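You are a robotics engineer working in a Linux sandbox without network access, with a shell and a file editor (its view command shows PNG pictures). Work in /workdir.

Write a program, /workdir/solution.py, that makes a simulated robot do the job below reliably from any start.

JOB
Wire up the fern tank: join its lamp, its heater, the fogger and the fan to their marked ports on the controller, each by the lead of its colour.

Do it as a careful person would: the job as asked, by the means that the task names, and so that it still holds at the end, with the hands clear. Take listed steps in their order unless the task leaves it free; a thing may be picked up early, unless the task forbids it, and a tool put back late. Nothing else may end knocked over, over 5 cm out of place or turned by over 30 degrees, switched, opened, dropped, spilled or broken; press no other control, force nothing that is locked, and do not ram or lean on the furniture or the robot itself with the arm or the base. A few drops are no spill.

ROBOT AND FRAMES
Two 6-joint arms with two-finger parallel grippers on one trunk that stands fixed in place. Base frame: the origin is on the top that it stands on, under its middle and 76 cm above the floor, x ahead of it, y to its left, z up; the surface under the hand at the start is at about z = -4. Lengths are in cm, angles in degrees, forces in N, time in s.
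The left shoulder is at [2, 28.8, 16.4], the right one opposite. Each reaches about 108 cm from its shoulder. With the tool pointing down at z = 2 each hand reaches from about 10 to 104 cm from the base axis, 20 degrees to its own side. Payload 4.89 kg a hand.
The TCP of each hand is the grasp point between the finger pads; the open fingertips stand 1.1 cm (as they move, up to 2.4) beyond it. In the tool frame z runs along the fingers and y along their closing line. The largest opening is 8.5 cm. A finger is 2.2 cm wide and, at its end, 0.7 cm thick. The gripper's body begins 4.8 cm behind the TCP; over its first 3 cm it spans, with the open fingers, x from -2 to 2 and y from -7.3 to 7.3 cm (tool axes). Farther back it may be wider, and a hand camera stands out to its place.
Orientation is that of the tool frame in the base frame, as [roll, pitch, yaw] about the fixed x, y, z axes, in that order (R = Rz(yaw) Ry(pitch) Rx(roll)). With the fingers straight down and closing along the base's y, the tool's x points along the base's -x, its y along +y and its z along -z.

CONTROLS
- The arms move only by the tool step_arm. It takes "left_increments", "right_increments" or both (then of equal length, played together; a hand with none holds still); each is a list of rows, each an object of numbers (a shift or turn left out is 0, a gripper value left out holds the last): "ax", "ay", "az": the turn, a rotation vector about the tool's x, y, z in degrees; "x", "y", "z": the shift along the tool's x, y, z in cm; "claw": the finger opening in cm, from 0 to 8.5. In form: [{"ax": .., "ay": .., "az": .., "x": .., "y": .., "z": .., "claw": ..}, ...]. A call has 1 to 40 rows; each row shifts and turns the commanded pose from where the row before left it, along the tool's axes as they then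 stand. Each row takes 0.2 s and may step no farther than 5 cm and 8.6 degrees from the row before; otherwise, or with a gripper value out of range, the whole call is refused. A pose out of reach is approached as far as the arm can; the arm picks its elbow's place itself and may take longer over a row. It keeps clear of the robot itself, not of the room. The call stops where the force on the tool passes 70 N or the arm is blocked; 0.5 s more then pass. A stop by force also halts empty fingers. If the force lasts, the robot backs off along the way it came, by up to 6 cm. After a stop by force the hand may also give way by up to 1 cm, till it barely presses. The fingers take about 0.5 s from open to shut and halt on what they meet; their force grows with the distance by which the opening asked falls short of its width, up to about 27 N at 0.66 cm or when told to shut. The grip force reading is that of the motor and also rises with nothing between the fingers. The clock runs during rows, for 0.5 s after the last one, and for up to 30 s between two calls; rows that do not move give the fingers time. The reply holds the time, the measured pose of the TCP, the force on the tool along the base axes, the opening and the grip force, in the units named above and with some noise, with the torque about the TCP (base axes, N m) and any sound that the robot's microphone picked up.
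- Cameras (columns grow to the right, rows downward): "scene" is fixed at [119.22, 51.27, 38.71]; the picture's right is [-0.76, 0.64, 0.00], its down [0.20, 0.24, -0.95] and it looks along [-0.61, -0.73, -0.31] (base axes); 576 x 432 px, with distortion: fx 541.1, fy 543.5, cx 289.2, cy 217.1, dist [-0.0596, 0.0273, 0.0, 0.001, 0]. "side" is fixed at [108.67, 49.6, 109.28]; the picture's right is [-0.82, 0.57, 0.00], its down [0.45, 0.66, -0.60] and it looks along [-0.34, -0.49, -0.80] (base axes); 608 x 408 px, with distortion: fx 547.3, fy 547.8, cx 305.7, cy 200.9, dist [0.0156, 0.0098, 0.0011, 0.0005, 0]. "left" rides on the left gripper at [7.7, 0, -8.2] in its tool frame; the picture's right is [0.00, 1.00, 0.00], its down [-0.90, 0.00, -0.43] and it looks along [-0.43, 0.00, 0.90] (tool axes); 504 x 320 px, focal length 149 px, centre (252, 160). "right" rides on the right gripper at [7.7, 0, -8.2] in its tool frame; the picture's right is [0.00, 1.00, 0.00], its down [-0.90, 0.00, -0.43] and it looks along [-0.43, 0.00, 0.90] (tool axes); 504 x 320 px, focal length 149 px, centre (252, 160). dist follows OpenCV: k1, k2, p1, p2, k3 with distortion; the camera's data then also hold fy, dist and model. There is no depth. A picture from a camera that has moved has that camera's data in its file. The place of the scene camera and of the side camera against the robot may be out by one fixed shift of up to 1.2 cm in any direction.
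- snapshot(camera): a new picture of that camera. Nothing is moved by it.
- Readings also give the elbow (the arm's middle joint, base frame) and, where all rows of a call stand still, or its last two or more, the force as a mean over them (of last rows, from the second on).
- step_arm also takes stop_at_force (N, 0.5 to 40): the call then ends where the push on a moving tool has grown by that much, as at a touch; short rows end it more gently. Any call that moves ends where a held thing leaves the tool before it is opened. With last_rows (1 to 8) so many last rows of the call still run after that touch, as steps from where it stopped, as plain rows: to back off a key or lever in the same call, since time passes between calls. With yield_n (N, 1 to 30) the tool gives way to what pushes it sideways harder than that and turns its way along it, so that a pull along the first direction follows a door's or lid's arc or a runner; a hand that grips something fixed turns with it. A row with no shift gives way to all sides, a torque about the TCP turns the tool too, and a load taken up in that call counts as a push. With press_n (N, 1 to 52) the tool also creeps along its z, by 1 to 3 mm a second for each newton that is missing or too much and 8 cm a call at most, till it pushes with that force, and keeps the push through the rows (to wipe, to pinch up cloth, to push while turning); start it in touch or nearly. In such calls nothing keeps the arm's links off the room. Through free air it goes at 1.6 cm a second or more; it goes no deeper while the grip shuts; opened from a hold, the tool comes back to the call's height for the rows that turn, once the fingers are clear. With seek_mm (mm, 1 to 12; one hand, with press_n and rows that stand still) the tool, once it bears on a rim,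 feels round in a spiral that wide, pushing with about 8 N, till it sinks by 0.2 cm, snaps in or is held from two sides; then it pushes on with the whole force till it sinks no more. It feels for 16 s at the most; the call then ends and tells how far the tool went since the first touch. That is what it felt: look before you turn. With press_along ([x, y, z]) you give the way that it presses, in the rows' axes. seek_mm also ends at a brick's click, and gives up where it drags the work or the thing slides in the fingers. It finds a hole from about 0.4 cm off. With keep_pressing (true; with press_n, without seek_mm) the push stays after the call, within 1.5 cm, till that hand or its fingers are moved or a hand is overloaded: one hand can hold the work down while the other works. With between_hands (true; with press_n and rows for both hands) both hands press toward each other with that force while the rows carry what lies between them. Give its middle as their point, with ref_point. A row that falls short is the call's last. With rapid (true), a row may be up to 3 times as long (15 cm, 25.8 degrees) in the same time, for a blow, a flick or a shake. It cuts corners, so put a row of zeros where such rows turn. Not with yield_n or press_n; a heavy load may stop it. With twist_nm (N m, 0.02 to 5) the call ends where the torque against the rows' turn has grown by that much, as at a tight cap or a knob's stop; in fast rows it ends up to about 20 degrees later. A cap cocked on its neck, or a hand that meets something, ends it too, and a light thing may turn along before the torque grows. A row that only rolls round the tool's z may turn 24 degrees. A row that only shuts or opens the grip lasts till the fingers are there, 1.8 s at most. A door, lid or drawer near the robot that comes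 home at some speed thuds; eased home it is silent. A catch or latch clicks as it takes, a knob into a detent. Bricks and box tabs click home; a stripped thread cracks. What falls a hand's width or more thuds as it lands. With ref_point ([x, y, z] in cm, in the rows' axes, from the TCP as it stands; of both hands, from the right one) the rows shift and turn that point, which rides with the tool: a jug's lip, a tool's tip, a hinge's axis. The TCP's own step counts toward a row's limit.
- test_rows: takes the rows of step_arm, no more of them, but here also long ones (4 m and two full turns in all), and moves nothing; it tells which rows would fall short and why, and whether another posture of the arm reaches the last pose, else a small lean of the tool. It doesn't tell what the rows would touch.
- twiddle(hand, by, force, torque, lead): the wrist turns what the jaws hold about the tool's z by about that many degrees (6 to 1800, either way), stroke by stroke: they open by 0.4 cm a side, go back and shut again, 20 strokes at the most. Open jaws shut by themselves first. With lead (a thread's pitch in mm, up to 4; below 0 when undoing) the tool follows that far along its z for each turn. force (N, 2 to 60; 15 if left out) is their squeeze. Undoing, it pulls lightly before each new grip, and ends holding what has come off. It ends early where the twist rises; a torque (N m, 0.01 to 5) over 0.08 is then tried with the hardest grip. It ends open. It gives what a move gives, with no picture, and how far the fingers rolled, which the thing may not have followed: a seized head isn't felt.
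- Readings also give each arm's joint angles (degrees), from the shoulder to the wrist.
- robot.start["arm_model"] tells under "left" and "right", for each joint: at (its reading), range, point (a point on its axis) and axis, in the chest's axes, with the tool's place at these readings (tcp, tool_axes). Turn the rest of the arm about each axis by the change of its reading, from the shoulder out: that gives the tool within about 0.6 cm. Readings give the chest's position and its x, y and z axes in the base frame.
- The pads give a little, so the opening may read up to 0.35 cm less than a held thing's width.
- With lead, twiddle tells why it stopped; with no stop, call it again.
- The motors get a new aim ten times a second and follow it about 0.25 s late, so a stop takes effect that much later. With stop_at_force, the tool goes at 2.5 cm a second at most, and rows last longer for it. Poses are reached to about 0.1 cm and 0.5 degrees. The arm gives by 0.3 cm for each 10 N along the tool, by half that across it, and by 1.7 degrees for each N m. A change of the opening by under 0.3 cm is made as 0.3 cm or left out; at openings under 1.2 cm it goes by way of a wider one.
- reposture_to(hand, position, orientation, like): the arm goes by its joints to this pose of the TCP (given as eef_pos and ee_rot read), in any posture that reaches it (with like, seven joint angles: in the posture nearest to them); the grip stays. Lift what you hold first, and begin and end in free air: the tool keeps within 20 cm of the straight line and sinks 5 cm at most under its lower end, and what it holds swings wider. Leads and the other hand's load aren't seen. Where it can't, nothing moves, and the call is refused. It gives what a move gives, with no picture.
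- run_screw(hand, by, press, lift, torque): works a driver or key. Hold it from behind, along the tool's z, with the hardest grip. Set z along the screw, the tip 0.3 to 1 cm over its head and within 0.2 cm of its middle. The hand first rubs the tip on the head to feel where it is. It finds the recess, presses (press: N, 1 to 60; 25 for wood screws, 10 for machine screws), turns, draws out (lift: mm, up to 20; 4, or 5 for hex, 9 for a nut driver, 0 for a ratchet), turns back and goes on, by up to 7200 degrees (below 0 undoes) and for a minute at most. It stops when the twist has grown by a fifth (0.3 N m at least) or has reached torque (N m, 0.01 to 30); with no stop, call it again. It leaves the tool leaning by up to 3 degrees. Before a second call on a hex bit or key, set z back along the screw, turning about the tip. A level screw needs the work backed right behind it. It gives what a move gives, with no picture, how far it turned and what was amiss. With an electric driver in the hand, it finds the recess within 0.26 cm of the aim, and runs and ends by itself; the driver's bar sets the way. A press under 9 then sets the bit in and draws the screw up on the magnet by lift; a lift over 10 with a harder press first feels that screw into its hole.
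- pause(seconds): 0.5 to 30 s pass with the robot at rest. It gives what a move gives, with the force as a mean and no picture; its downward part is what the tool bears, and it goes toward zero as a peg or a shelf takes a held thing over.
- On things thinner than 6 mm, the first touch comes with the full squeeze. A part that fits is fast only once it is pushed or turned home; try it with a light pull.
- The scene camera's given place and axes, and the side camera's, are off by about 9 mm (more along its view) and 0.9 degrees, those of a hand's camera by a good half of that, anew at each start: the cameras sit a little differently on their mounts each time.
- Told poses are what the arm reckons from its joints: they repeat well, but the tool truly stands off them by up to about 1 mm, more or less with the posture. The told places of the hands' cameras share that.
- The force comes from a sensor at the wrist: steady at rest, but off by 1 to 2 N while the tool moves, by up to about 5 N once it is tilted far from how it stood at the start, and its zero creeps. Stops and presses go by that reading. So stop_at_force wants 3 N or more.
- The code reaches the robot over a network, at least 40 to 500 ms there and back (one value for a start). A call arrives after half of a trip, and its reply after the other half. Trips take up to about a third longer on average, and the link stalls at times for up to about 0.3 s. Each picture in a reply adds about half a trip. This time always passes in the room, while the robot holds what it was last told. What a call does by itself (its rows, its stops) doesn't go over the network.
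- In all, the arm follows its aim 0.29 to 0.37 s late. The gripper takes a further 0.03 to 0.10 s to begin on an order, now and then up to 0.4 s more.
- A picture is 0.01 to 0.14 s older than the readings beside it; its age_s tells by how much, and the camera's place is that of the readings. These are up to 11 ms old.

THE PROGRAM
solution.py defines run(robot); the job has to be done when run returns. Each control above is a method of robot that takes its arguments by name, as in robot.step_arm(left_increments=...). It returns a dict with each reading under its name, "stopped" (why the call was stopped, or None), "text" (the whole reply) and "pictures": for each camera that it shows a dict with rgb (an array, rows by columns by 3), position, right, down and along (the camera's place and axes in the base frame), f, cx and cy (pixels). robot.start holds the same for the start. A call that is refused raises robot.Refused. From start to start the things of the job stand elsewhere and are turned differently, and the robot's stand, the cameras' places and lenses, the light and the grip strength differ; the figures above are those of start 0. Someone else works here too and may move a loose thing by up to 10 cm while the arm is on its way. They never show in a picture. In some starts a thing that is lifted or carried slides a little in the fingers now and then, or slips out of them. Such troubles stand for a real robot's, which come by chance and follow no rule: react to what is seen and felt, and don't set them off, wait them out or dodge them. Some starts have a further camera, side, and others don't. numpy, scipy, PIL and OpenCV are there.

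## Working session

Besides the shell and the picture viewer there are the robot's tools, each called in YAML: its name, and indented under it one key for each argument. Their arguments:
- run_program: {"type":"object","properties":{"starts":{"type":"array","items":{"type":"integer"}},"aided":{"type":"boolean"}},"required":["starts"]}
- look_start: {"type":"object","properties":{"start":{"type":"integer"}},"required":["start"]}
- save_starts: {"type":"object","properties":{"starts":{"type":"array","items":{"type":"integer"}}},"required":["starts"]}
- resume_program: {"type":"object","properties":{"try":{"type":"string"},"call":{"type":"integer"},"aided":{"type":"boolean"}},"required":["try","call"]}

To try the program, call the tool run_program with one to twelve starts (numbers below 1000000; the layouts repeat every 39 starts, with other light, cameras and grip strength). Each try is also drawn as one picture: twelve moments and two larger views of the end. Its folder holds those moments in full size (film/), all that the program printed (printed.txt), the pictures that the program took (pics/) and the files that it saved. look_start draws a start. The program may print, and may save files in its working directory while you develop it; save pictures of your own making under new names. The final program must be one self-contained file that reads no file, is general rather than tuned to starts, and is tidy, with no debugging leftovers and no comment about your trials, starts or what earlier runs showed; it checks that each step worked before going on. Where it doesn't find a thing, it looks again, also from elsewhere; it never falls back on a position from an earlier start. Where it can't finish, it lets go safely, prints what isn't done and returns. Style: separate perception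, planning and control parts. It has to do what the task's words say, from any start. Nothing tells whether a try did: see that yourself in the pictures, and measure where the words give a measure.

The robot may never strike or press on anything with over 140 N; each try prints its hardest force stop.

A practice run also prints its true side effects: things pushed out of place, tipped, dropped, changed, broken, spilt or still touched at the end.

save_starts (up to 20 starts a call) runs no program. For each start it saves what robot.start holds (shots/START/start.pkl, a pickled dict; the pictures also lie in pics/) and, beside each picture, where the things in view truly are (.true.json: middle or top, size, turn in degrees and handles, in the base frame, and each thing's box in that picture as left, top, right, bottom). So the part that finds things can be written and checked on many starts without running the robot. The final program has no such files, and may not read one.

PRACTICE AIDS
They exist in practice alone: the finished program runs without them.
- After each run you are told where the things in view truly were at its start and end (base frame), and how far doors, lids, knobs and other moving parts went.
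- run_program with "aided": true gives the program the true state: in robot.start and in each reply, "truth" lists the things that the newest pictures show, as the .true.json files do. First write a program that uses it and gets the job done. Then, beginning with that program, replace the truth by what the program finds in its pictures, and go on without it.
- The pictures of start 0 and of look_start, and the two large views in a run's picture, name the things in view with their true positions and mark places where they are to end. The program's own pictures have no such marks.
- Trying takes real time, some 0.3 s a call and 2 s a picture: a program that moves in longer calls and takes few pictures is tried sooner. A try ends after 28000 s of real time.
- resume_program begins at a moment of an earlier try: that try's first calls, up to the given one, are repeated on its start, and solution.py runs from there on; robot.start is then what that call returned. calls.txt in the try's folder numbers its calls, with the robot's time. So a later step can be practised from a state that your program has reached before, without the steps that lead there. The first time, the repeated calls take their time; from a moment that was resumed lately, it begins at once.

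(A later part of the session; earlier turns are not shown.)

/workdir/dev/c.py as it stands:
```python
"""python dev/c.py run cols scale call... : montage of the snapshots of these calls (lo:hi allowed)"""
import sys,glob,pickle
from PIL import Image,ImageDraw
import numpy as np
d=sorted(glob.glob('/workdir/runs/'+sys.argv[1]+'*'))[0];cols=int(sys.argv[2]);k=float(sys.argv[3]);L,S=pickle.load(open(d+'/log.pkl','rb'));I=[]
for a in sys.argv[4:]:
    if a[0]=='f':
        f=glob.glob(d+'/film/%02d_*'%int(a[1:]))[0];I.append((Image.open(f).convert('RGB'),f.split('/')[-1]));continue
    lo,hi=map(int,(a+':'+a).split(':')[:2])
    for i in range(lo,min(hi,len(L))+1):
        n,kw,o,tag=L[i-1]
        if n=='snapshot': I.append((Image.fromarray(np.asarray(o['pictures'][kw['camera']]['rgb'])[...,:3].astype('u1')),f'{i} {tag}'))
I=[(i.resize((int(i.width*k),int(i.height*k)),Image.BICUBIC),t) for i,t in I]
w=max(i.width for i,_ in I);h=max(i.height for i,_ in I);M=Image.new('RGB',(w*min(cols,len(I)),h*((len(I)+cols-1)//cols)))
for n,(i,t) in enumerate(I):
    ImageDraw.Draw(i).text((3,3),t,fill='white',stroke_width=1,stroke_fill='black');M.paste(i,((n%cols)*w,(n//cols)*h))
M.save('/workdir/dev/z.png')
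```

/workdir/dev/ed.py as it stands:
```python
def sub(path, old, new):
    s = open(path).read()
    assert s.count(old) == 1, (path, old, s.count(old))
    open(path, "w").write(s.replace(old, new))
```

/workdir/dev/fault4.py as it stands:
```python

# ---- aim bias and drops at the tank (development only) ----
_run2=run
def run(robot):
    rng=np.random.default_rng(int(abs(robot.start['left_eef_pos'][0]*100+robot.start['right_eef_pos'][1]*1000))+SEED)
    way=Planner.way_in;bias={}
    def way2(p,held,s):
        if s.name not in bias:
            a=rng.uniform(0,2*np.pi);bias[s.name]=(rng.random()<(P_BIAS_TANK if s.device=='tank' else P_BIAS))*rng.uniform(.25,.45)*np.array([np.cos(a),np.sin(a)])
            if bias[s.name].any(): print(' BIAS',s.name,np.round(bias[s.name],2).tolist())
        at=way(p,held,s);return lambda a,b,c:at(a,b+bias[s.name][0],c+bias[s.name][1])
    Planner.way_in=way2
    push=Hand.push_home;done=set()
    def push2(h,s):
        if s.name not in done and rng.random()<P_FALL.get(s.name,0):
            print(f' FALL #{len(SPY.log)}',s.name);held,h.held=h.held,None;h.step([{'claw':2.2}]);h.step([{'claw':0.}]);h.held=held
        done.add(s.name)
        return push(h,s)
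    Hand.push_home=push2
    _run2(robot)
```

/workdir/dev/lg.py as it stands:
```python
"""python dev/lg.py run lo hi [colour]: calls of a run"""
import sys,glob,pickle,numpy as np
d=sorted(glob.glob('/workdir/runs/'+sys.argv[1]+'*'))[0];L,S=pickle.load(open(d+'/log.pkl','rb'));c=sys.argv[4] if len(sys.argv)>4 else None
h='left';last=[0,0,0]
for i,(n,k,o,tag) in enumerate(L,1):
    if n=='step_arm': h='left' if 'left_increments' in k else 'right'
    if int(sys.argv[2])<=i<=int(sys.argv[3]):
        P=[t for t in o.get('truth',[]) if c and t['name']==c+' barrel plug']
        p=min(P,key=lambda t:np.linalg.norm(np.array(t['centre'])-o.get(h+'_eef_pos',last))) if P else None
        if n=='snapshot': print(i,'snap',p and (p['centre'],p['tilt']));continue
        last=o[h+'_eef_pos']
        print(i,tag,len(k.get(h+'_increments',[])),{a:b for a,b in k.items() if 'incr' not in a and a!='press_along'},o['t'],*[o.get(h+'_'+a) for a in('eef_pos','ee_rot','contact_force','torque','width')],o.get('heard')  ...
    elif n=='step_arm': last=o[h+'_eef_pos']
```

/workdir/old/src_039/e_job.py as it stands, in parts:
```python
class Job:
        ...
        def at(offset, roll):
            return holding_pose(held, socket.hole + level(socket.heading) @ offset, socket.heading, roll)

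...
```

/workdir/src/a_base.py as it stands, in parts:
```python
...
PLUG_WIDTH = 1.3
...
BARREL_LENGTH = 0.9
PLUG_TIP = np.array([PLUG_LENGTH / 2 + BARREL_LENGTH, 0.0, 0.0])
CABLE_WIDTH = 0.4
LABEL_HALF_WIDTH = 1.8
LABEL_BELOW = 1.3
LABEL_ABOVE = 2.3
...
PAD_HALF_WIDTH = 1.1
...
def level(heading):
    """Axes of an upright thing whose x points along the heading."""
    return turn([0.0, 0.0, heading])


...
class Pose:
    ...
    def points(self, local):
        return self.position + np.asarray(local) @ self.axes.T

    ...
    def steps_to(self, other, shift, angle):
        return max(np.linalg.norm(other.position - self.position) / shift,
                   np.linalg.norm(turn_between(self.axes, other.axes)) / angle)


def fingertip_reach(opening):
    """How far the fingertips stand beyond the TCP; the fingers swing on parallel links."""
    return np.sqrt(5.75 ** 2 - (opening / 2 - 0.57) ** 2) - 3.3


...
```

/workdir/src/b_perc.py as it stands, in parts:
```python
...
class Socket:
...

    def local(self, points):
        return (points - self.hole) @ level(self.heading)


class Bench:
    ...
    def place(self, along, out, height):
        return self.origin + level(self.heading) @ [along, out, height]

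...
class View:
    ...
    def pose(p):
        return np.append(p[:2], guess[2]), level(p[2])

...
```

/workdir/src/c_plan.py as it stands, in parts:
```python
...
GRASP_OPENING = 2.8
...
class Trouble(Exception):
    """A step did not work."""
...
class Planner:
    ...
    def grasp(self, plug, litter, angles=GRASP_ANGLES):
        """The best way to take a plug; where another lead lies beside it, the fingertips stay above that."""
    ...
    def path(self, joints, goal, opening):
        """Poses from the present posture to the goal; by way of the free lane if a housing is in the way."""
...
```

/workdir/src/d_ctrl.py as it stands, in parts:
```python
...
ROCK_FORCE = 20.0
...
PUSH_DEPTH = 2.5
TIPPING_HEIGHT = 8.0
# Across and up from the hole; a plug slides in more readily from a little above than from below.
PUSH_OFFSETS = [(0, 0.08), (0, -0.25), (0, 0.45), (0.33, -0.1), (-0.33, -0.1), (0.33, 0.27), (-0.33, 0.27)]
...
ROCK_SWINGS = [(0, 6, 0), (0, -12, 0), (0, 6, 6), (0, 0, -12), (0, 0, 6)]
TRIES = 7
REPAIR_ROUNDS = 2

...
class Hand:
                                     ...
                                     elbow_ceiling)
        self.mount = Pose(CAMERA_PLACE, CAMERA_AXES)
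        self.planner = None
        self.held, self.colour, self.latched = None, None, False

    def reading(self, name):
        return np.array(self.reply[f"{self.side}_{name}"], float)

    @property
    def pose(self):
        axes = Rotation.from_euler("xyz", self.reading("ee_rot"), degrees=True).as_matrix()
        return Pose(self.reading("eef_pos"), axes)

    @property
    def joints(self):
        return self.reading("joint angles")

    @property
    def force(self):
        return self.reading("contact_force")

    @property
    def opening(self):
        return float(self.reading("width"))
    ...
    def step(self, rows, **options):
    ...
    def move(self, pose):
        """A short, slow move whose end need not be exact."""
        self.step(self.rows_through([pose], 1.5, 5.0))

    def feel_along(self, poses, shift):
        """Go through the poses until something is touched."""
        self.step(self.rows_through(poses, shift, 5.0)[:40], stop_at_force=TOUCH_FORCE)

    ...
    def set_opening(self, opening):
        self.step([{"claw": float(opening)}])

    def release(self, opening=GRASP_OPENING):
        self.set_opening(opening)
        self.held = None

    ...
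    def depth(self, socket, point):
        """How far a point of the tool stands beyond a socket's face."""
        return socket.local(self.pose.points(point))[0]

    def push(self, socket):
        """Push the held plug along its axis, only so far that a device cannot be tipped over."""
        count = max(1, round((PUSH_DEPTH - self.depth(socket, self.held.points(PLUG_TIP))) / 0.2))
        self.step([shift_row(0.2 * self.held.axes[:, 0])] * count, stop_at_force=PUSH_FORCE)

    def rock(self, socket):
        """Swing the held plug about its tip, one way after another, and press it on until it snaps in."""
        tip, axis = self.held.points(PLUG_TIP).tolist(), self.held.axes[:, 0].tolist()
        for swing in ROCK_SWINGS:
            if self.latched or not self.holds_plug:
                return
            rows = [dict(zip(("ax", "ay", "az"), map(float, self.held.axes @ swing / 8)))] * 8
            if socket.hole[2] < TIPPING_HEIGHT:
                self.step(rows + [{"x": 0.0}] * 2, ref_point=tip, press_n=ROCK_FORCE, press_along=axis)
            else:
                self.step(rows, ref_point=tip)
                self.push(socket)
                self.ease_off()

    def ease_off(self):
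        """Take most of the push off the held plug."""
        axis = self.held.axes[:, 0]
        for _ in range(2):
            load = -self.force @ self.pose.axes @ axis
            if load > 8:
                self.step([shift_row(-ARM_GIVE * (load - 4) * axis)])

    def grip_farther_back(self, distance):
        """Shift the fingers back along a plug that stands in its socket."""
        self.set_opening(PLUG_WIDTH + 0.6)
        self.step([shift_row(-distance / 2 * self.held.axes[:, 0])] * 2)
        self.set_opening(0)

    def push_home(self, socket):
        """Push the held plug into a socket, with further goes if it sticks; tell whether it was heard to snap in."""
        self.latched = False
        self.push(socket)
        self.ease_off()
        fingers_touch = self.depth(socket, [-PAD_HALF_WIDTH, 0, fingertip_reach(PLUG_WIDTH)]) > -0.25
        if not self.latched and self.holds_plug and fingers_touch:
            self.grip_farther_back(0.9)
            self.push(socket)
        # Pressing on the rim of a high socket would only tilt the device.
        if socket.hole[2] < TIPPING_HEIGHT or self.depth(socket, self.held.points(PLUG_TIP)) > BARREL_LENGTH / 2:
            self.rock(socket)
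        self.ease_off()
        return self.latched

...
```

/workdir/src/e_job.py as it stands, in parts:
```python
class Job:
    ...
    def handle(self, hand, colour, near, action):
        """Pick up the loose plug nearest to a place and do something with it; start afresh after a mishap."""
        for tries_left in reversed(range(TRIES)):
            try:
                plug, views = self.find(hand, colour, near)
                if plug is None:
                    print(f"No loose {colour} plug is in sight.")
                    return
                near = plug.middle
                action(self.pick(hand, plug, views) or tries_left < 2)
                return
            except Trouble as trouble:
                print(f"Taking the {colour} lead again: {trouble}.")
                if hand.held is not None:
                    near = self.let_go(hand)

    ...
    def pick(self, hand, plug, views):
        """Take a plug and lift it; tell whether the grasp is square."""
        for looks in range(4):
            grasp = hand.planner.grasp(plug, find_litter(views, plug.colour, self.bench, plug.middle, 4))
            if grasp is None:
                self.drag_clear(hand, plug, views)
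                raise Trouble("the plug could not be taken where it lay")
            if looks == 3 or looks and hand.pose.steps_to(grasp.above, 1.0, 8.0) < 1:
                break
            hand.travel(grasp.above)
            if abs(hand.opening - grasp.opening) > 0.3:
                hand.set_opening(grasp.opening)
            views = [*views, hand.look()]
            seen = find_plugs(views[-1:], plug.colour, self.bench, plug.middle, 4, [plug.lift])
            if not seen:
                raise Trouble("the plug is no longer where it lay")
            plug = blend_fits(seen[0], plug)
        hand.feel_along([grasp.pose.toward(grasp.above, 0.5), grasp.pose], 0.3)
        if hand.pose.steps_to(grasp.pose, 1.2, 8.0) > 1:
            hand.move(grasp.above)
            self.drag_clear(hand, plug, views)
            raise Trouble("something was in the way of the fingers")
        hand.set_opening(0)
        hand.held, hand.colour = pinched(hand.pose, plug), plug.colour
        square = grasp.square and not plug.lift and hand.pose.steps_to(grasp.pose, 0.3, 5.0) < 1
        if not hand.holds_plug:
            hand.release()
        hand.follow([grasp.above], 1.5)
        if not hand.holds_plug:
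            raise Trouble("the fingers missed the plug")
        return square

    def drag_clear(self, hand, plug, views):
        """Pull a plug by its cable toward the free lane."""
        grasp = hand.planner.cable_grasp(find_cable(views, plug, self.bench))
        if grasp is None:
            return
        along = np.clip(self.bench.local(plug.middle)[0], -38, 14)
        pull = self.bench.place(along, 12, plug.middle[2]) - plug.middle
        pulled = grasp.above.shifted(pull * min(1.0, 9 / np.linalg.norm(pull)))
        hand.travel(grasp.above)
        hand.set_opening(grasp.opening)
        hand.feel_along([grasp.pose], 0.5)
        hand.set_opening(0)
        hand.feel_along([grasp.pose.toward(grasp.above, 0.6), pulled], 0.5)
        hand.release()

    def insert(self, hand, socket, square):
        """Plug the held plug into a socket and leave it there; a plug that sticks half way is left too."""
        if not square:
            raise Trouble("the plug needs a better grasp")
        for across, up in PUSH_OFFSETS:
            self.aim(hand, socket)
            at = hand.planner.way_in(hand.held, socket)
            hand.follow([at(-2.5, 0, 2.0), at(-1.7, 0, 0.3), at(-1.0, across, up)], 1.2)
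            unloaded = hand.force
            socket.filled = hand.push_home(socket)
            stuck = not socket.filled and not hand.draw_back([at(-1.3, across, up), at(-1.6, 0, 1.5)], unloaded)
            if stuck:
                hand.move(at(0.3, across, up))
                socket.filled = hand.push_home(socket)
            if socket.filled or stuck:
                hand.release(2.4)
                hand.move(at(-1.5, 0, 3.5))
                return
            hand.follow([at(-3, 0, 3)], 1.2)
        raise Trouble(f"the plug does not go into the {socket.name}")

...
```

View /workdir/dev/z.png

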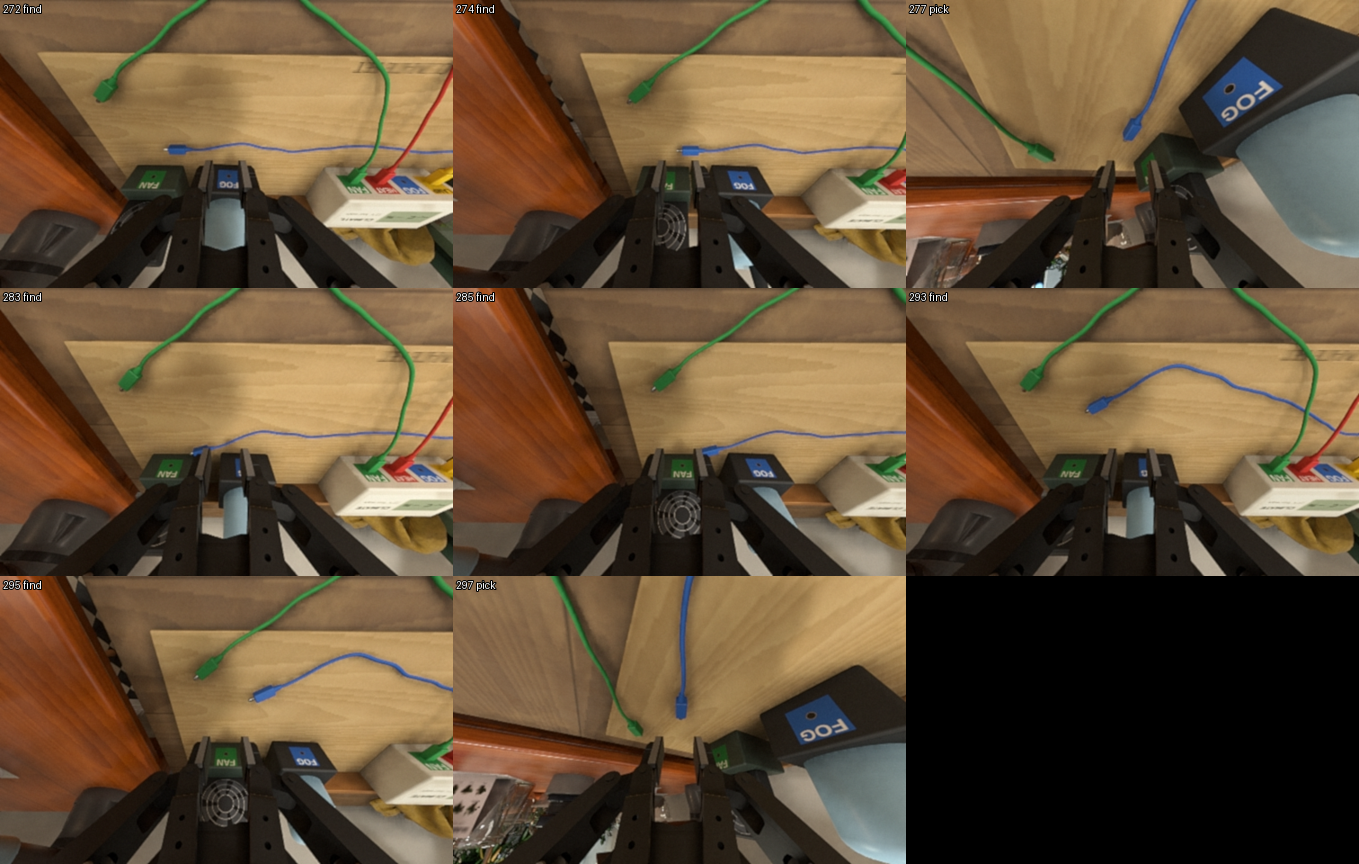

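```bash
cd /workdir; cat > solution.py <<'EOF'
def run(robot):
    def show(o): print(o['left_width'],o['left_contact_force'],o['left_eef_pos'],o['stopped'],[(t['centre'],t['tilt']) for t in o.get('truth',[]) if t['name']=='blue barrel plug'])
    show(robot.start)
    show(robot.step_arm(left_increments=[{'claw':c} for c in (2.4,1.9,1.4,0.9,0)]))
    show(robot.step_arm(left_increments=[{'z':-1.5}]*3))
EOF
python dev/lg.py 058_start1021 425 470 yellow | cut -c1-250
```

```text
425 insert 8 {'ref_point': [-2.005285242390673, 0.0, 3.713948762634253]} 818.6 [93.71, -21.27, 17.33] [152.4, 23.5, 73.1] [0.5, 6.9, 5.9] [0.07, -0.12, 0.15] 1.31    ([94.4, -22.4, 15.3], 89)
426 insert 2 {'stop_at_force': 18.0} 819.8 [93.7, -21.32, 17.35] [152.4, 23.3, 73.3] [0.2, 12.8, 7.4] [0.17, -0.17, 0.22] 1.31    ([94.4, -22.5, 15.3], 88)
427 insert 1 {} 820.7 [93.72, -21.31, 17.34] [152.5, 23.5, 73.0] [-1.3, 7.1, 6.8] [0.07, -0.1, 0.12] 1.31    ([94.5, -22.5, 15.3], 89)
428 insert 8 {'ref_point': [-2.005285242390673, 0.0, 3.713948762634253]} 823.1 [93.39, -21.3, 17.18] [151.4, 25.8, 77.8] [-0.2, 9.5, 7.5] [0.05, -0.16, 0.19] 1.27    ([94.2, -22.5, 15.2], 91)
429 insert 2 {'stop_at_force': 18.0} 824.3 [93.37, -21.33, 17.19] [151.4, 25.6, 78.1] [-0.4, 15.4, 8.2] [0.19, -0.06, 0.19] 1.27    ([94.2, -22.5, 15.2], 91)
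430 insert 1 {} 825.3 [93.39, -21.35, 17.19] [151.3, 25.9, 77.8] [-0.4, 7.4, 6.9] [0.05, -0.09, 0.14] 1.27    ([94.2, -22.5, 15.2], 91)
431 insert 12 {'stop_at_force': 8.0} 828.4 [93.17, -17.85, 17.01] [152.2, 26.8, 76.9] [-0.3, -0.9, -0.1] [0.16, -0.06, 0.09] 1.27    ([94.0, -19.1, 15.0], 92)
432 insert 5 {} 830.3 [93.14, -16.15, 18.91] [151.8, 26.9, 76.7] [-0.4, -1.6, -0.1] [0.24, -0.09, 0.14] 1.27    ([94.0, -17.4, 16.9], 92)
433 aim 4 {} 832.0 [94.51, -16.3, 20.68] [146.6, 25.6, 74.9] [-0.9, -1.7, -0.1] [0.25, -0.1, 0.19] 1.27    ([95.5, -17.5, 18.8], 92)
434 snap ([95.5, -17.5, 18.8], 92)
435 aim 6 {} 834.1 [88.64, -16.3, 18.51] [168.4, 29.4, 84.6] [-0.1, -0.2, -0.5] [0.05, -0.06, 0.05] 1.27    ([88.9, -17.5, 16.4], 92)
436 snap ([88.9, -17.5, 16.4], 92)
437 insert 8 {} 836.8 [92.76, -17.77, 16.22] [151.7, 27.0, 77.2] [-0.7, -1.0, 0.0] [0.19, -0.08, 0.13] 1.27    ([93.6, -19.0, 14.2], 92)
438 insert 18 {'stop_at_force': 18.0} 841.2 [92.91, -21.06, 16.28] [151.5, 26.8, 77.6] [3.1, 4.5, 0.7] [0.27, -0.13, 0.29] 1.31    ([93.8, -22.3, 14.3], 92)
439 insert 1 {} 842.8 [92.87, -20.85, 16.15] [151.7, 26.4, 77.4] [-2.7, 4.5, -1.2] [0.36, -0.04, 0.05] 1.96 thud   ([97.0, -20.4, -2.3], 90)
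440 insert 2 {} 844.0 [92.89, -20.41, 16.16] [151.8, 26.9, 77.0] [-0.3, -1.5, 0.2] [0.25, -0.06, 0.12] 1.92    ([97.1, -20.4, -2.3], 90)
441 insert 1 {} 845.2 [92.89, -20.4, 16.15] [151.8, 26.9, 77.0] [-0.5, -1.5, 0.3] [0.25, -0.08, 0.14] 0.0    ([97.1, -20.4, -2.3], 90)
442 insert 4 {'stop_at_force': 18.0} 846.7 [92.84, -20.87, 16.33] [151.7, 26.6, 77.1] [-0.2, 6.9, 2.1] [0.2, -0.11, 0.16] 0.0    ([97.1, -20.4, -2.3], 90)
443 insert 12 {'stop_at_force': 8.0} 849.9 [93.11, -17.51, 17.23] [151.8, 26.9, 77.0] [-1.2, -0.6, -0.1] [0.13, -0.18, 0.14] 0.0    ([97.2, -20.4, -2.3], 90)
444 insert 5 {} 851.7 [93.14, -15.76, 18.87] [151.8, 26.9, 77.0] [-0.5, -1.6, 0.2] [0.26, -0.07, 0.14] 0.0    ([97.2, -20.4, -2.3], 90)
445  1 {} 852.9 [93.14, -15.76, 18.86] [151.8, 26.9, 77.0] [-0.5, -1.5, 0.5] [0.26, -0.06, 0.14] 2.79    ([97.2, -20.4, -2.3], 90)
446  5 {} 854.6 [93.14, -15.77, 22.9] [151.8, 26.9, 77.0] [-0.7, -0.2, 0.3] [0.1, -0.08, 0.08] 2.79    ([97.2, -20.4, -2.3], 90)
447 find 8 {} 857.1 [95.85, -12.54, 7.97] [159.5, 11.7, 86.2] [-0.3, -0.4, 0.5] [0.11, -0.03, 0.05] 2.79    ([97.2, -20.4, -2.3], 90)
448 snap ([97.2, -20.4, -2.3], 90)
449 find 6 {} 859.2 [85.83, -12.6, 8.01] [179.7, 11.7, 90.7] [-0.4, 0.6, -0.5] [-0.08, -0.07, 0.03] 2.79    ([97.2, -20.4, -2.3], 90)
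450 snap ([97.2, -20.4, -2.3], 90)
451 drag_clear 10 {} 863.2 [97.44, -15.71, 4.04] [-179.8, 44.9, 130.5] [-0.4, -0.4, 0.9] [0.17, -0.02, 0.08] 2.79    ([97.2, -20.4, -2.3], 90)
452 drag_clear 1 {} 864.4 [97.44, -15.73, 4.05] [-179.8, 44.9, 130.5] [-0.6, -0.4, 0.5] [0.16, -0.04, 0.09] 3.59    ([97.2, -20.4, -2.3], 90)
453 drag_clear 11 {'stop_at_force': 5.0} 867.4 [97.42, -15.71, -0.37] [-179.8, 45.0, 130.5] [-0.6, 0.0, 2.6] [0.19, -0.02, 0.13] 3.59    ([97.2, -20.4, -2.3], 90)
454 drag_clear 1 {} 868.8 [97.44, -15.63, -0.31] [-180.0, 45.0, 130.4] [0.0, 1.2, 4.6] [0.23, -0.03, 0.1] 0.29    ([97.5, -20.4, -2.3], 91)
455 drag_clear 26 {'stop_at_force': 5.0} 874.8 [93.01, -8.04, 3.8] [-179.8, 44.9, 130.5] [0.5, -1.5, 0.6] [0.3, 0.05, 0.1] 0.29    ([95.3, -11.7, -0.8], 49)
456 drag_clear 1 {} 875.9 [93.05, -7.99, 3.8] [-179.8, 44.9, 130.5] [-0.1, -1.4, 0.6] [0.27, 0.0, 0.13] 2.79    ([97.0, -12.1, -2.3], 90)
457 find 10 {} 878.8 [95.76, -12.49, 8.05] [159.5, 11.3, 86.3] [0.0, -0.4, 0.1] [0.1, -0.01, 0.03] 2.79    ([97.0, -12.1, -2.3], 90)
458 snap ([97.0, -12.1, -2.3], 90)
459 find 6 {} 881.0 [85.81, -12.56, 8.01] [179.9, 12.2, 90.4] [0.0, 0.5, -0.8] [-0.07, -0.03, 0.02] 2.79    ([97.0, -12.1, -2.3], 90)
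460 snap ([97.0, -12.1, -2.3], 90)
461 pick 6 {} 885.3 [94.93, -11.31, 4.47] [159.5, 13.8, 88.9] [-0.4, 0.1, -0.1] [0.03, -0.07, 0.03] 2.79    ([97.0, -12.1, -2.3], 90)
462 pick 1 {} 886.2 [94.93, -11.31, 4.46] [159.5, 13.8, 89.0] [-0.3, -0.3, -0.2] [0.07, -0.07, 0.05] 3.19    ([97.0, -12.1, -2.3], 90)
463 snap ([97.0, -12.1, -2.3], 90)
464 pick 18 {'stop_at_force': 5.0} 892.1 [96.18, -11.24, 1.16] [159.2, 14.0, 88.8] [-0.5, -0.3, 1.6] [0.12, 0.02, 0.04] 3.19   stopped in row 17 (right hand): the force on the tool changed by as much as was asked; the ([97.0, -12.1, -2.3], 90)
465 pick 1 {} 893.3 [96.18, -11.24, 1.16] [159.1, 14.0, 88.8] [-0.1, -0.4, 0.6] [0.12, 0.01, 0.04] 0.0    ([97.0, -12.1, -2.3], 90)
466 pick 1 {} 894.4 [96.17, -11.23, 1.13] [159.3, 14.3, 88.9] [0.4, -0.9, 0.5] [0.18, 0.05, 0.05] 2.79    ([97.0, -12.1, -2.3], 90)
467 pick 5 {} 896.2 [94.87, -11.39, 4.39] [159.3, 14.3, 88.9] [0.5, -0.8, -0.2] [0.15, 0.03, 0.04] 2.79    ([97.0, -12.1, -2.3], 90)
468 find 4 {} 897.9 [95.87, -12.55, 8.08] [159.5, 10.9, 86.6] [-0.2, 0.1, -0.1] [0.04, -0.04, 0.0] 2.79    ([97.0, -12.1, -2.3], 90)
469 snap ([97.0, -12.1, -2.3], 90)
470 find 6 {} 900.0 [85.83, -12.54, 7.97] [-179.9, 12.1, 90.7] [0.1, 0.6, -0.9] [-0.1, 0.01, 0.01] 2.79    ([97.0, -12.1, -2.3], 90)
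```

resume_program:
  try: "058_start656"
  call: 278
  aided: true

```text
start 656: the program ran to its end; ended at 601 s after 2 calls; force stops 0; side effects: cl fog lead b is still touched; picture: runs/059_start656/film.png
truly, at the start (base frame, cm): blue lead middle [65.5, -18.0, -2.7]; blue barrel plug middle [91.6, -18.0, -2.3], turned 40.0 degrees; blue barrel plug middle [39.4, -18.0, -2.3], turned -64.0 degrees; yellow lead middle [69.5, -14.5, -2.7]; yellow barrel plug middle [95.6, -14.6, -2.3], turned 61.0 degrees; yellow barrel plug middle [43.4, -14.6, -2.3], turned -56.0 degrees; green lead middle [65.5, -11.2, -2.7]; green barrel plug middle [91.6, -11.2, -2.3], turned 73.0 degrees; green barrel plug middle [39.4, -11.2, -2.3], turned -39.0 degrees; red lead middle [69.5, -7.8, -2.7]; red barrel plug middle [95.6, -7.8, -2.3], turned 80.0 degrees; red barrel plug middle [43.4, -7.8, -2.3], turned -19.0 degrees; fogger middle [47.7, -26.8, 6.0], turned 177.0 degrees; airing fan middle [35.0, -27.2, 3.9], turned -180.0 degrees; climate set board middle [67.5, -19.2, -1.2], turned -180.0 degrees; controller middle [75.5, -27.2, 0.5], turned -180.0 degrees
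truly, at the end (base frame, cm): blue lead middle [65.6, -16.7, -2.0]; blue barrel plug middle [91.3, -18.3, -2.3], turned -102.0 degrees; blue barrel plug middle [41.1, -16.6, 1.4], turned 110.0 degrees; yellow lead middle [89.0, -9.0, 2.9]; yellow barrel plug middle [92.6, -21.1, 13.4], turned -3.0 degrees; yellow barrel plug middle [82.3, -21.2, 0.4], turned -166.0 degrees; green lead middle [54.7, -5.5, -2.6]; green barrel plug middle [68.8, -21.2, 0.4], turned -165.0 degrees; green barrel plug middle [32.7, -8.8, -2.3], turned -106.0 degrees; red lead middle [81.4, -8.3, -1.8]; red barrel plug middle [92.6, -21.2, -0.4], turned -3.0 degrees; red barrel plug middle [73.3, -21.2, 0.4], turned 8.0 degrees; fogger middle [47.8, -27.1, 6.0], turned 177.0 degrees; airing fan middle [35.0, -27.4, 3.9], turned 180.0 degrees; fern tank middle [98.0, -27.6, 6.5], turned 180.0 degrees; dial middle [125.0, -41.0, 16.8], turned to 0.0 degrees (shut 0.0, open 355.0)
truly, parts that move: dial turns from 0 (shut) to 355 (open) degrees: 0 at the start, 0 to 0 on the way, 0 at the end
3.16 [-0.5, -1.4, 0.6] [40.58, -17.24, -0.01] None [([91.6, -18.3, -2.3], 90), ([39.5, -18.2, -2.3], 90)]
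1.36 [-1.1, -1.3, 1.9] [40.61, -17.2, 0.07] None [([91.2, -18.3, -2.3], 90), ([39.4, -18.1, -2.3], 90)]
1.36 [-1.4, -2.1, 0.1] [42.34, -15.67, 3.84] None [([91.3, -18.3, -2.3], 90), ([41.1, -16.6, 1.4], 90)]
```

```bash
cd /workdir; grep -n "#4[5-9]\|#50\|#8[3-9]\|#9" runs/058_start1021/notes.txt;  python dev/lg.py 058_start1021 838 872 yellow | cut -c1-200; python dev/c.py 058_start1021 3 0.95 458 460 463 842:870
```

```text
3:#48 86s found red 20.1,14.5 1 sc 0.72 ('-0.1,-0.2,0.1', 90)
16:#450 859s found yellow 20.5,0.6 -101 sc 0.58 ('-0.4,-0.3,0.1', 90)
17:#460 881s found yellow 20.2,9.5 -111 sc 0.63 ('0.1,-0.0,0.1', 90)
18:#471 900s found yellow 20.2,9.5 -111 sc 0.63 ('0.1,0.0,0.1', 90)
19:#482 919s found yellow 20.2,9.5 -111 sc 0.64 ('0.1,0.0,0.1', 90)
20:#493 938s found yellow 20.2,9.4 -111 sc 0.63 ('0.1,0.0,0.1', 90)
21:#504 957s found yellow 20.2,9.5 -112 sc 0.64 ('0.1,0.0,0.1', 90)
69:SLID #830 insert -1.2,-0.5,-1.1,4.0
70:SLID #832 insert -1.3,-2.7,-16.7,-0.4
71:SLID #834 insert -1.9,-2.9,-17.0,-0.3
72:#837 1551s in lamp ('-1.9,3.5,-15.9', 90)
73:#855 1592s found yellow 18.9,3.0 -113 sc 0.58 ('1.5,2.1,-2.3', 90) ODD
74:#870 1619s found yellow 18.9,3.0 -114 sc 0.58 ('1.5,2.2,-2.3', 90) ODD
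75:#885 1646s found yellow 19.4,2.1 -113 sc 0.59 ('0.9,1.3,-1.5', 90) ODD
76:#892 1656s found yellow 18.9,3.0 -114 sc 0.58 ('1.5,2.2,-2.3', 90) ODD
77:#908 1681s found yellow 19.5,2.1 -112 sc 0.59 ('0.9,1.3,-1.5', 90) ODD
78:#915 1691s found yellow 19.4,2.1 -112 sc 0.58 ('0.9,1.3,-1.5', 90) ODD
79:#921 1700s found yellow 19.4,2.1 -113 sc 0.59 ('0.9,1.3,-1.5', 90) ODD
838 park 5 {} 1553.0 [88.83, -11.52, 20.04] [157.3, 27.9, 79.4] [0.0, 0.2, 0.7] [0.08, -0.03, 0.03] 2.39    ([83.7, -21.9, 0.4], 91)
839 park 16 {} 1556.9 [92.01, 0.09, 23.67] [132.4, -18.1, 92.2] [1.5, 0.6, 2.4] [-0.05, 0.39, -0.02] 2.39    ([83.7, -21.9, 0.4], 91)
840 park 17 {} 1561.1 [101.56, -35.32, 23.74] [132.8, -18.2, 70.2] [0.9, 0.2, 2.0] [0.1, 0.29, -0.01] 2.39    ([97.2, -20.7, -2.3], 90)
841 inspect 18 {} 1565.5 [47.88, 9.9, 21.95] [-179.7, 10.0, 90.0] [0.9, 0.2, 0.6] [-0.02, 0.15, -0.04] 2.39    ([83.7, -21.9, 0.4], 91)
842 inspect 11 {} 1568.5 [46.94, -12.91, 7.99] [179.8, 12.0, 90.5] [-0.2, 0.0, 0.9] [0.02, -0.01, -0.04] 2.39    ([83.7, -21.9, 0.4], 91)
843 snap ([83.7, -21.9, 0.4], 91)
844 inspect 7 {} 1570.9 [59.81, -12.87, 8.02] [179.8, 12.0, 90.5] [0.6, 0.0, 0.3] [-0.01, 0.12, -0.04] 2.39    ([83.7, -21.9, 0.4], 91)
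845 snap ([83.7, -21.9, 0.4], 91)
846 inspect 9 {} 1573.7 [78.8, -13.65, 7.95] [-179.8, 25.0, 90.7] [0.2, 0.3, 0.6] [-0.01, 0.07, -0.07] 2.39    ([83.7, -21.9, 0.4], 91)
847 snap ([83.7, -21.9, 0.4], 91)
848 inspect 6 {} 1575.8 [80.82, -12.69, 17.0] [179.7, 35.1, 90.5] [1.2, 0.6, 0.2] [-0.05, 0.19, -0.15] 2.39    ([83.7, -21.9, 0.4], 91)
849 snap ([83.7, -21.9, 0.4], 91)
850 park 31 {} 1583.1 [45.31, 55.13, 28.19] [-180.0, -0.1, 179.6] [0.6, -0.4, 0.0] [0.05, 0.1, -0.03] 2.39    ([83.7, -21.9, 0.4], 91)
851  17 {} 1587.3 [92.13, 0.13, 23.6] [132.6, -17.8, 91.6] [1.7, -0.7, 1.9] [0.08, 0.33, 0.13] 2.39    ([83.7, -21.9, 0.4], 91)
852 find 9 {} 1590.1 [95.96, -12.53, 7.96] [159.6, 11.2, 86.7] [0.6, 0.8, 0.7] [-0.03, 0.06, -0.04] 2.39    ([97.2, -20.7, -2.3], 90)
853 snap ([97.2, -20.7, -2.3], 90)
854 find 6 {} 1592.2 [85.77, -12.53, 8.01] [179.7, 11.8, 90.6] [-0.2, 1.8, -0.5] [-0.24, -0.06, 0.03] 2.39    ([83.7, -21.9, 0.4], 91)
855 snap ([83.7, -21.9, 0.4], 91)
856 pick 10 {} 1596.7 [94.53, -16.62, 6.59] [160.0, 0.3, 43.1] [-0.1, 0.7, -0.3] [-0.06, -0.05, 0.0] 2.39    ([97.2, -20.7, -2.3], 90)
857 pick 1 {} 1597.9 [94.53, -16.61, 6.57] [160.0, 0.3, 43.1] [-0.2, 0.4, -0.3] [-0.03, -0.08, 0.03] 3.19    ([97.2, -20.7, -2.3], 90)
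858 snap ([97.2, -20.7, -2.3], 90)
859 pick 6 {} 1601.0 [95.16, -17.51, 6.77] [154.1, 13.5, 62.7] [-0.2, 1.1, 0.3] [-0.07, -0.05, -0.01] 3.19    ([97.2, -20.7, -2.3], 90)
860 snap ([97.2, -20.7, -2.3], 90)
861 pick 6 {} 1603.9 [94.92, -17.9, 6.86] [157.2, 27.9, 82.5] [-0.6, 0.4, 0.9] [0.09, -0.07, 0.05] 3.19    ([97.2, -20.7, -2.3], 90)
862 snap ([97.2, -20.7, -2.3], 90)
863 pick 19 {'stop_at_force': 5.0} 1609.8 [95.88, -17.84, 2.45] [155.0, 0.1, 44.7] [-0.3, 1.1, 0.5] [-0.07, -0.05, 0.01] 3.19    ([97.2, -20.7, -2.3], 90)
864 pick 1 {} 1611.0 [95.87, -17.84, 2.44] [155.0, 0.1, 44.7] [0.0, 1.1, 0.4] [-0.07, -0.01, -0.01] 0.0    ([97.2, -20.7, -2.3], 90)
865 pick 1 {} 1612.2 [95.87, -17.84, 2.44] [155.0, 0.1, 44.7] [-0.1, 1.0, 0.5] [-0.05, -0.02, 0.0] 2.79    ([97.2, -20.7, -2.3], 90)
866 pick 6 {} 1614.1 [94.58, -16.5, 6.6] [155.0, 0.1, 44.7] [-0.5, 0.3, -0.3] [0.01, -0.12, 0.03] 2.79    ([97.2, -20.7, -2.3], 90)
867 find 9 {} 1616.8 [95.76, -12.41, 8.01] [159.4, 11.1, 86.6] [0.0, 0.9, 1.0] [-0.03, 0.0, -0.02] 2.79    ([97.2, -20.7, -2.3], 90)
868 snap ([97.2, -20.7, -2.3], 90)
869 find 6 {} 1619.0 [85.88, -12.6, 8.03] [179.9, 12.0, 90.6] [0.1, 2.0, -1.0] [-0.29, -0.03, 0.03] 2.79    ([83.7, -21.9, 0.4], 91)
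870 snap ([83.7, -21.9, 0.4], 91)
871 pick 10 {} 1623.6 [94.43, -16.61, 6.61] [160.3, 0.2, 42.5] [-0.5, 1.6, -0.1] [-0.17, -0.1, -0.01] 2.79    ([97.2, -20.7, -2.3], 90)
872 pick 1 {} 1624.8 [94.43, -16.61, 6.61] [160.3, 0.2, 42.5] [-0.6, 1.3, -0.1] [-0.13, -0.13, 0.0] 3.19    ([97.2, -20.7, -2.3], 90)
```

View /workdir/dev/z.png

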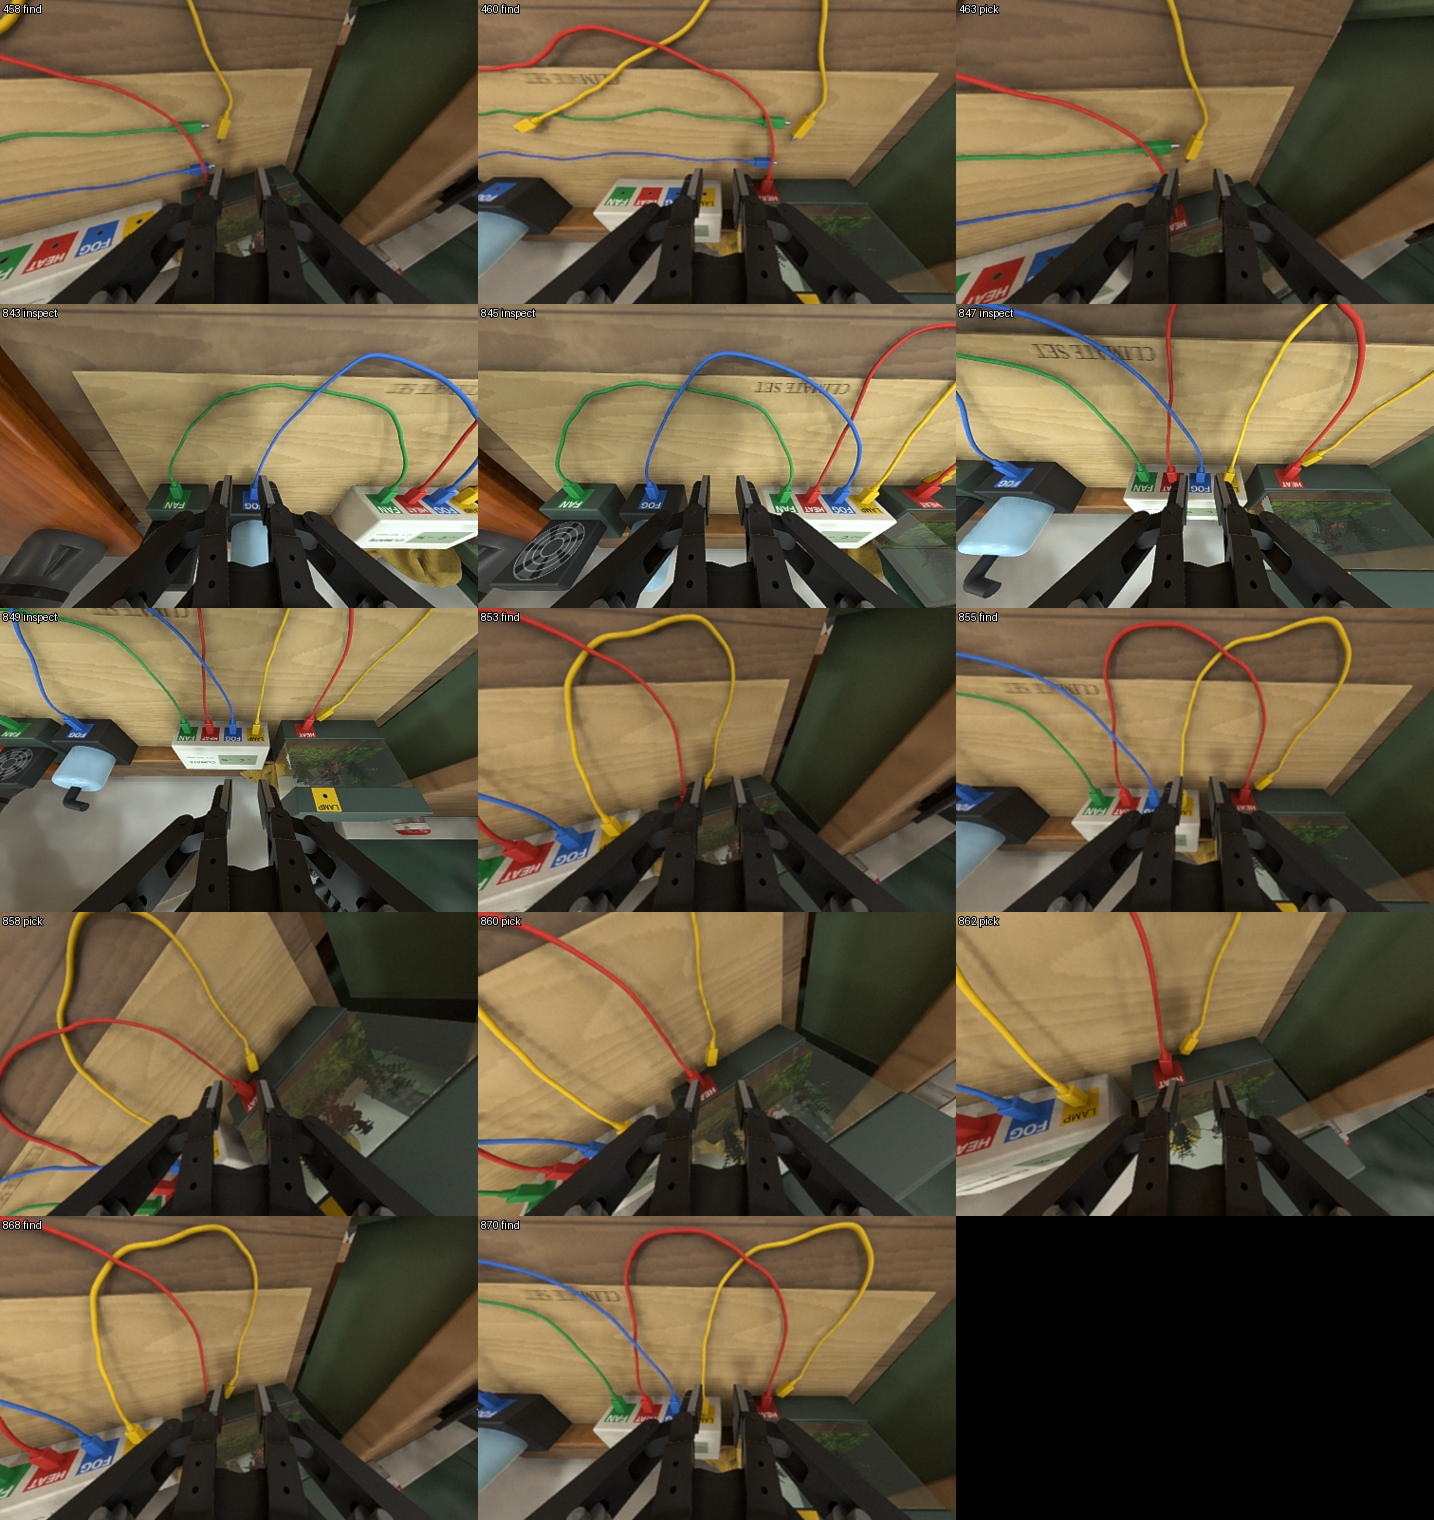

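```bash
cd /workdir; python - <<'EOF'
import sys; sys.path.insert(0,'dev')
from ed import sub
sub("src/d_ctrl.py", '''    def release(self, opening=GRASP_OPENING):
''', '''    def pinch(self):
        """Shut the fingers by steps, so that they do not flick a plug away."""
        self.step([{"claw": opening} for opening in (2.4, 1.9, 1.4, 0.9, 0.0)])

    def release(self, opening=GRASP_OPENING):
''')
sub("src/d_ctrl.py", '''    def push_home(self, socket):
''', '''    def push_home(self, socket, stuck=False):
''')
sub("src/d_ctrl.py", '''        fingers_touch = self.depth(socket, [-PAD_HALF_WIDTH, 0, fingertip_reach(PLUG_WIDTH)]) > -0.25
        if not self.latched and self.holds_plug and fingers_touch:
            self.grip_farther_back(0.9)
            self.push(socket)
        # Pressing on the rim of a high socket would only tilt the device.
        if socket.hole[2] < TIPPING_HEIGHT or self.depth(socket, self.held.points(PLUG_TIP)) > BARREL_LENGTH / 2:
            self.rock(socket)
''', '''        fingers_touch = self.depth(socket, [-PAD_HALF_WIDTH, 0, fingertip_reach(PLUG_WIDTH)]) > -0.25
        if not self.latched and self.holds_plug and fingers_touch and (stuck or not socket.tilts):
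            self.grip_farther_back(0.9)
            self.push(socket)
        if not socket.tilts or self.depth(socket, self.held.points(PLUG_TIP)) > BARREL_LENGTH / 2:
            self.rock(socket)
''')
sub("src/d_ctrl.py", '''            if socket.hole[2] < TIPPING_HEIGHT:
                self.step(rows + [{"x": 0.0}] * 2, ref_point=tip, press_n=ROCK_FORCE, press_along=axis)
            else:
                self.step(rows, ref_point=tip)
                self.push(socket)
                self.ease_off()
''', '''            if socket.tilts:
                self.step(rows, ref_point=tip)
                self.push(socket)
                self.ease_off()
            else:
                self.step(rows + [{"x": 0.0}] * 2, ref_point=tip, press_n=ROCK_FORCE, press_along=axis)
''')
sub("src/d_ctrl.py", "TIPPING_HEIGHT = 8.0\n", "")
sub("src/d_ctrl.py", "TRIES = 7\n", "TRIES = 10\n")
sub("src/a_base.py", "CABLE_WIDTH = 0.4\n", "CABLE_WIDTH = 0.4\nTIPPING_HEIGHT = 8.0\n")
sub("src/b_perc.py", '''    def local(self, points):
        return (points - self.hole) @ level(self.heading)
''', '''    @property
    def tilts(self):
        """Whether a push tilts the device; then a plug may go far forward without being in the hole."""
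        return self.hole[2] > TIPPING_HEIGHT

    def local(self, points):
        return (points - self.hole) @ level(self.heading)
''')
sub("src/e_job.py", '''                hand.move(at(0.3, across, up))
                socket.filled = hand.push_home(socket)
''', '''                hand.move(at(0.3, across, up))
                socket.filled = hand.push_home(socket, stuck)
''')
sub("src/e_job.py", '''        for tries_left in reversed(range(TRIES)):
''', '''        missed = False
        for tries_left in reversed(range(TRIES)):
''')
sub("src/e_job.py", '''                near = plug.middle
                action(self.pick(hand, plug, views) or tries_left < 2)
                return
''', '''                awkward = missed and np.linalg.norm(plug.middle - near) < 3
                near, missed = plug.middle, not awkward
                if awkward:
                    self.drag_clear(hand, plug, views)
                    continue
                square = self.pick(hand, plug, views)
                missed = False
                action(square or tries_left < 3)
                return
''')
sub("src/e_job.py", '''                self.drag_clear(hand, plug, views)
                raise Trouble("the plug could not be taken where it lay")
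''', '''                raise Trouble("the plug could not be taken where it lay")
''')
sub("src/e_job.py", '''        if hand.pose.steps_to(grasp.pose, 1.2, 8.0) > 1:
            hand.move(grasp.above)
            self.drag_clear(hand, plug, views)
            raise Trouble("something was in the way of the fingers")
        hand.set_opening(0)
''', '''        if hand.pose.steps_to(grasp.pose, 1.2, 8.0) > 1:
            hand.move(grasp.above)
            raise Trouble("something was in the way of the fingers")
        hand.pinch()
''')
sub("src/e_job.py", '''        """Pull a plug by its cable toward the free lane."""
''', '''        """Pull a plug that lies awkwardly by its cable: toward the free lane, or else farther out."""
''')
sub("src/e_job.py", '''        along = np.clip(self.bench.local(plug.middle)[0], -38, 14)
        pull = self.bench.place(along, 12, plug.middle[2]) - plug.middle
''', '''        along, out, height = self.bench.local(plug.middle)
        pull = self.bench.place(np.clip(along, -38, 14), 12 if abs(out - 12) > 4 else 22, height) - plug.middle
''')
sub("src/e_job.py", '''        hand.feel_along([grasp.pose], 0.5)
        hand.set_opening(0)
''', '''        hand.feel_along([grasp.pose], 0.5)
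        hand.pinch()
''')
EOF
sed -i 's/def push2(h,s):/def push2(h,s,*a):/; s/return push(h,s)/return push(h,s,*a)/' dev/fault4.py
awk 'length>120{print FILENAME": "FNR}' src/*.py; dev/mk4 "SEED=2;QUIET=True;P_BIAS_TANK=0;P_BIAS=0;P_FALL={'lamp':1,'heater':.5,'fan':.3,'fogger':.3}"; mkdir -p old/src_060; cp src/*.py old/src_060
```

```text
(no output)
```

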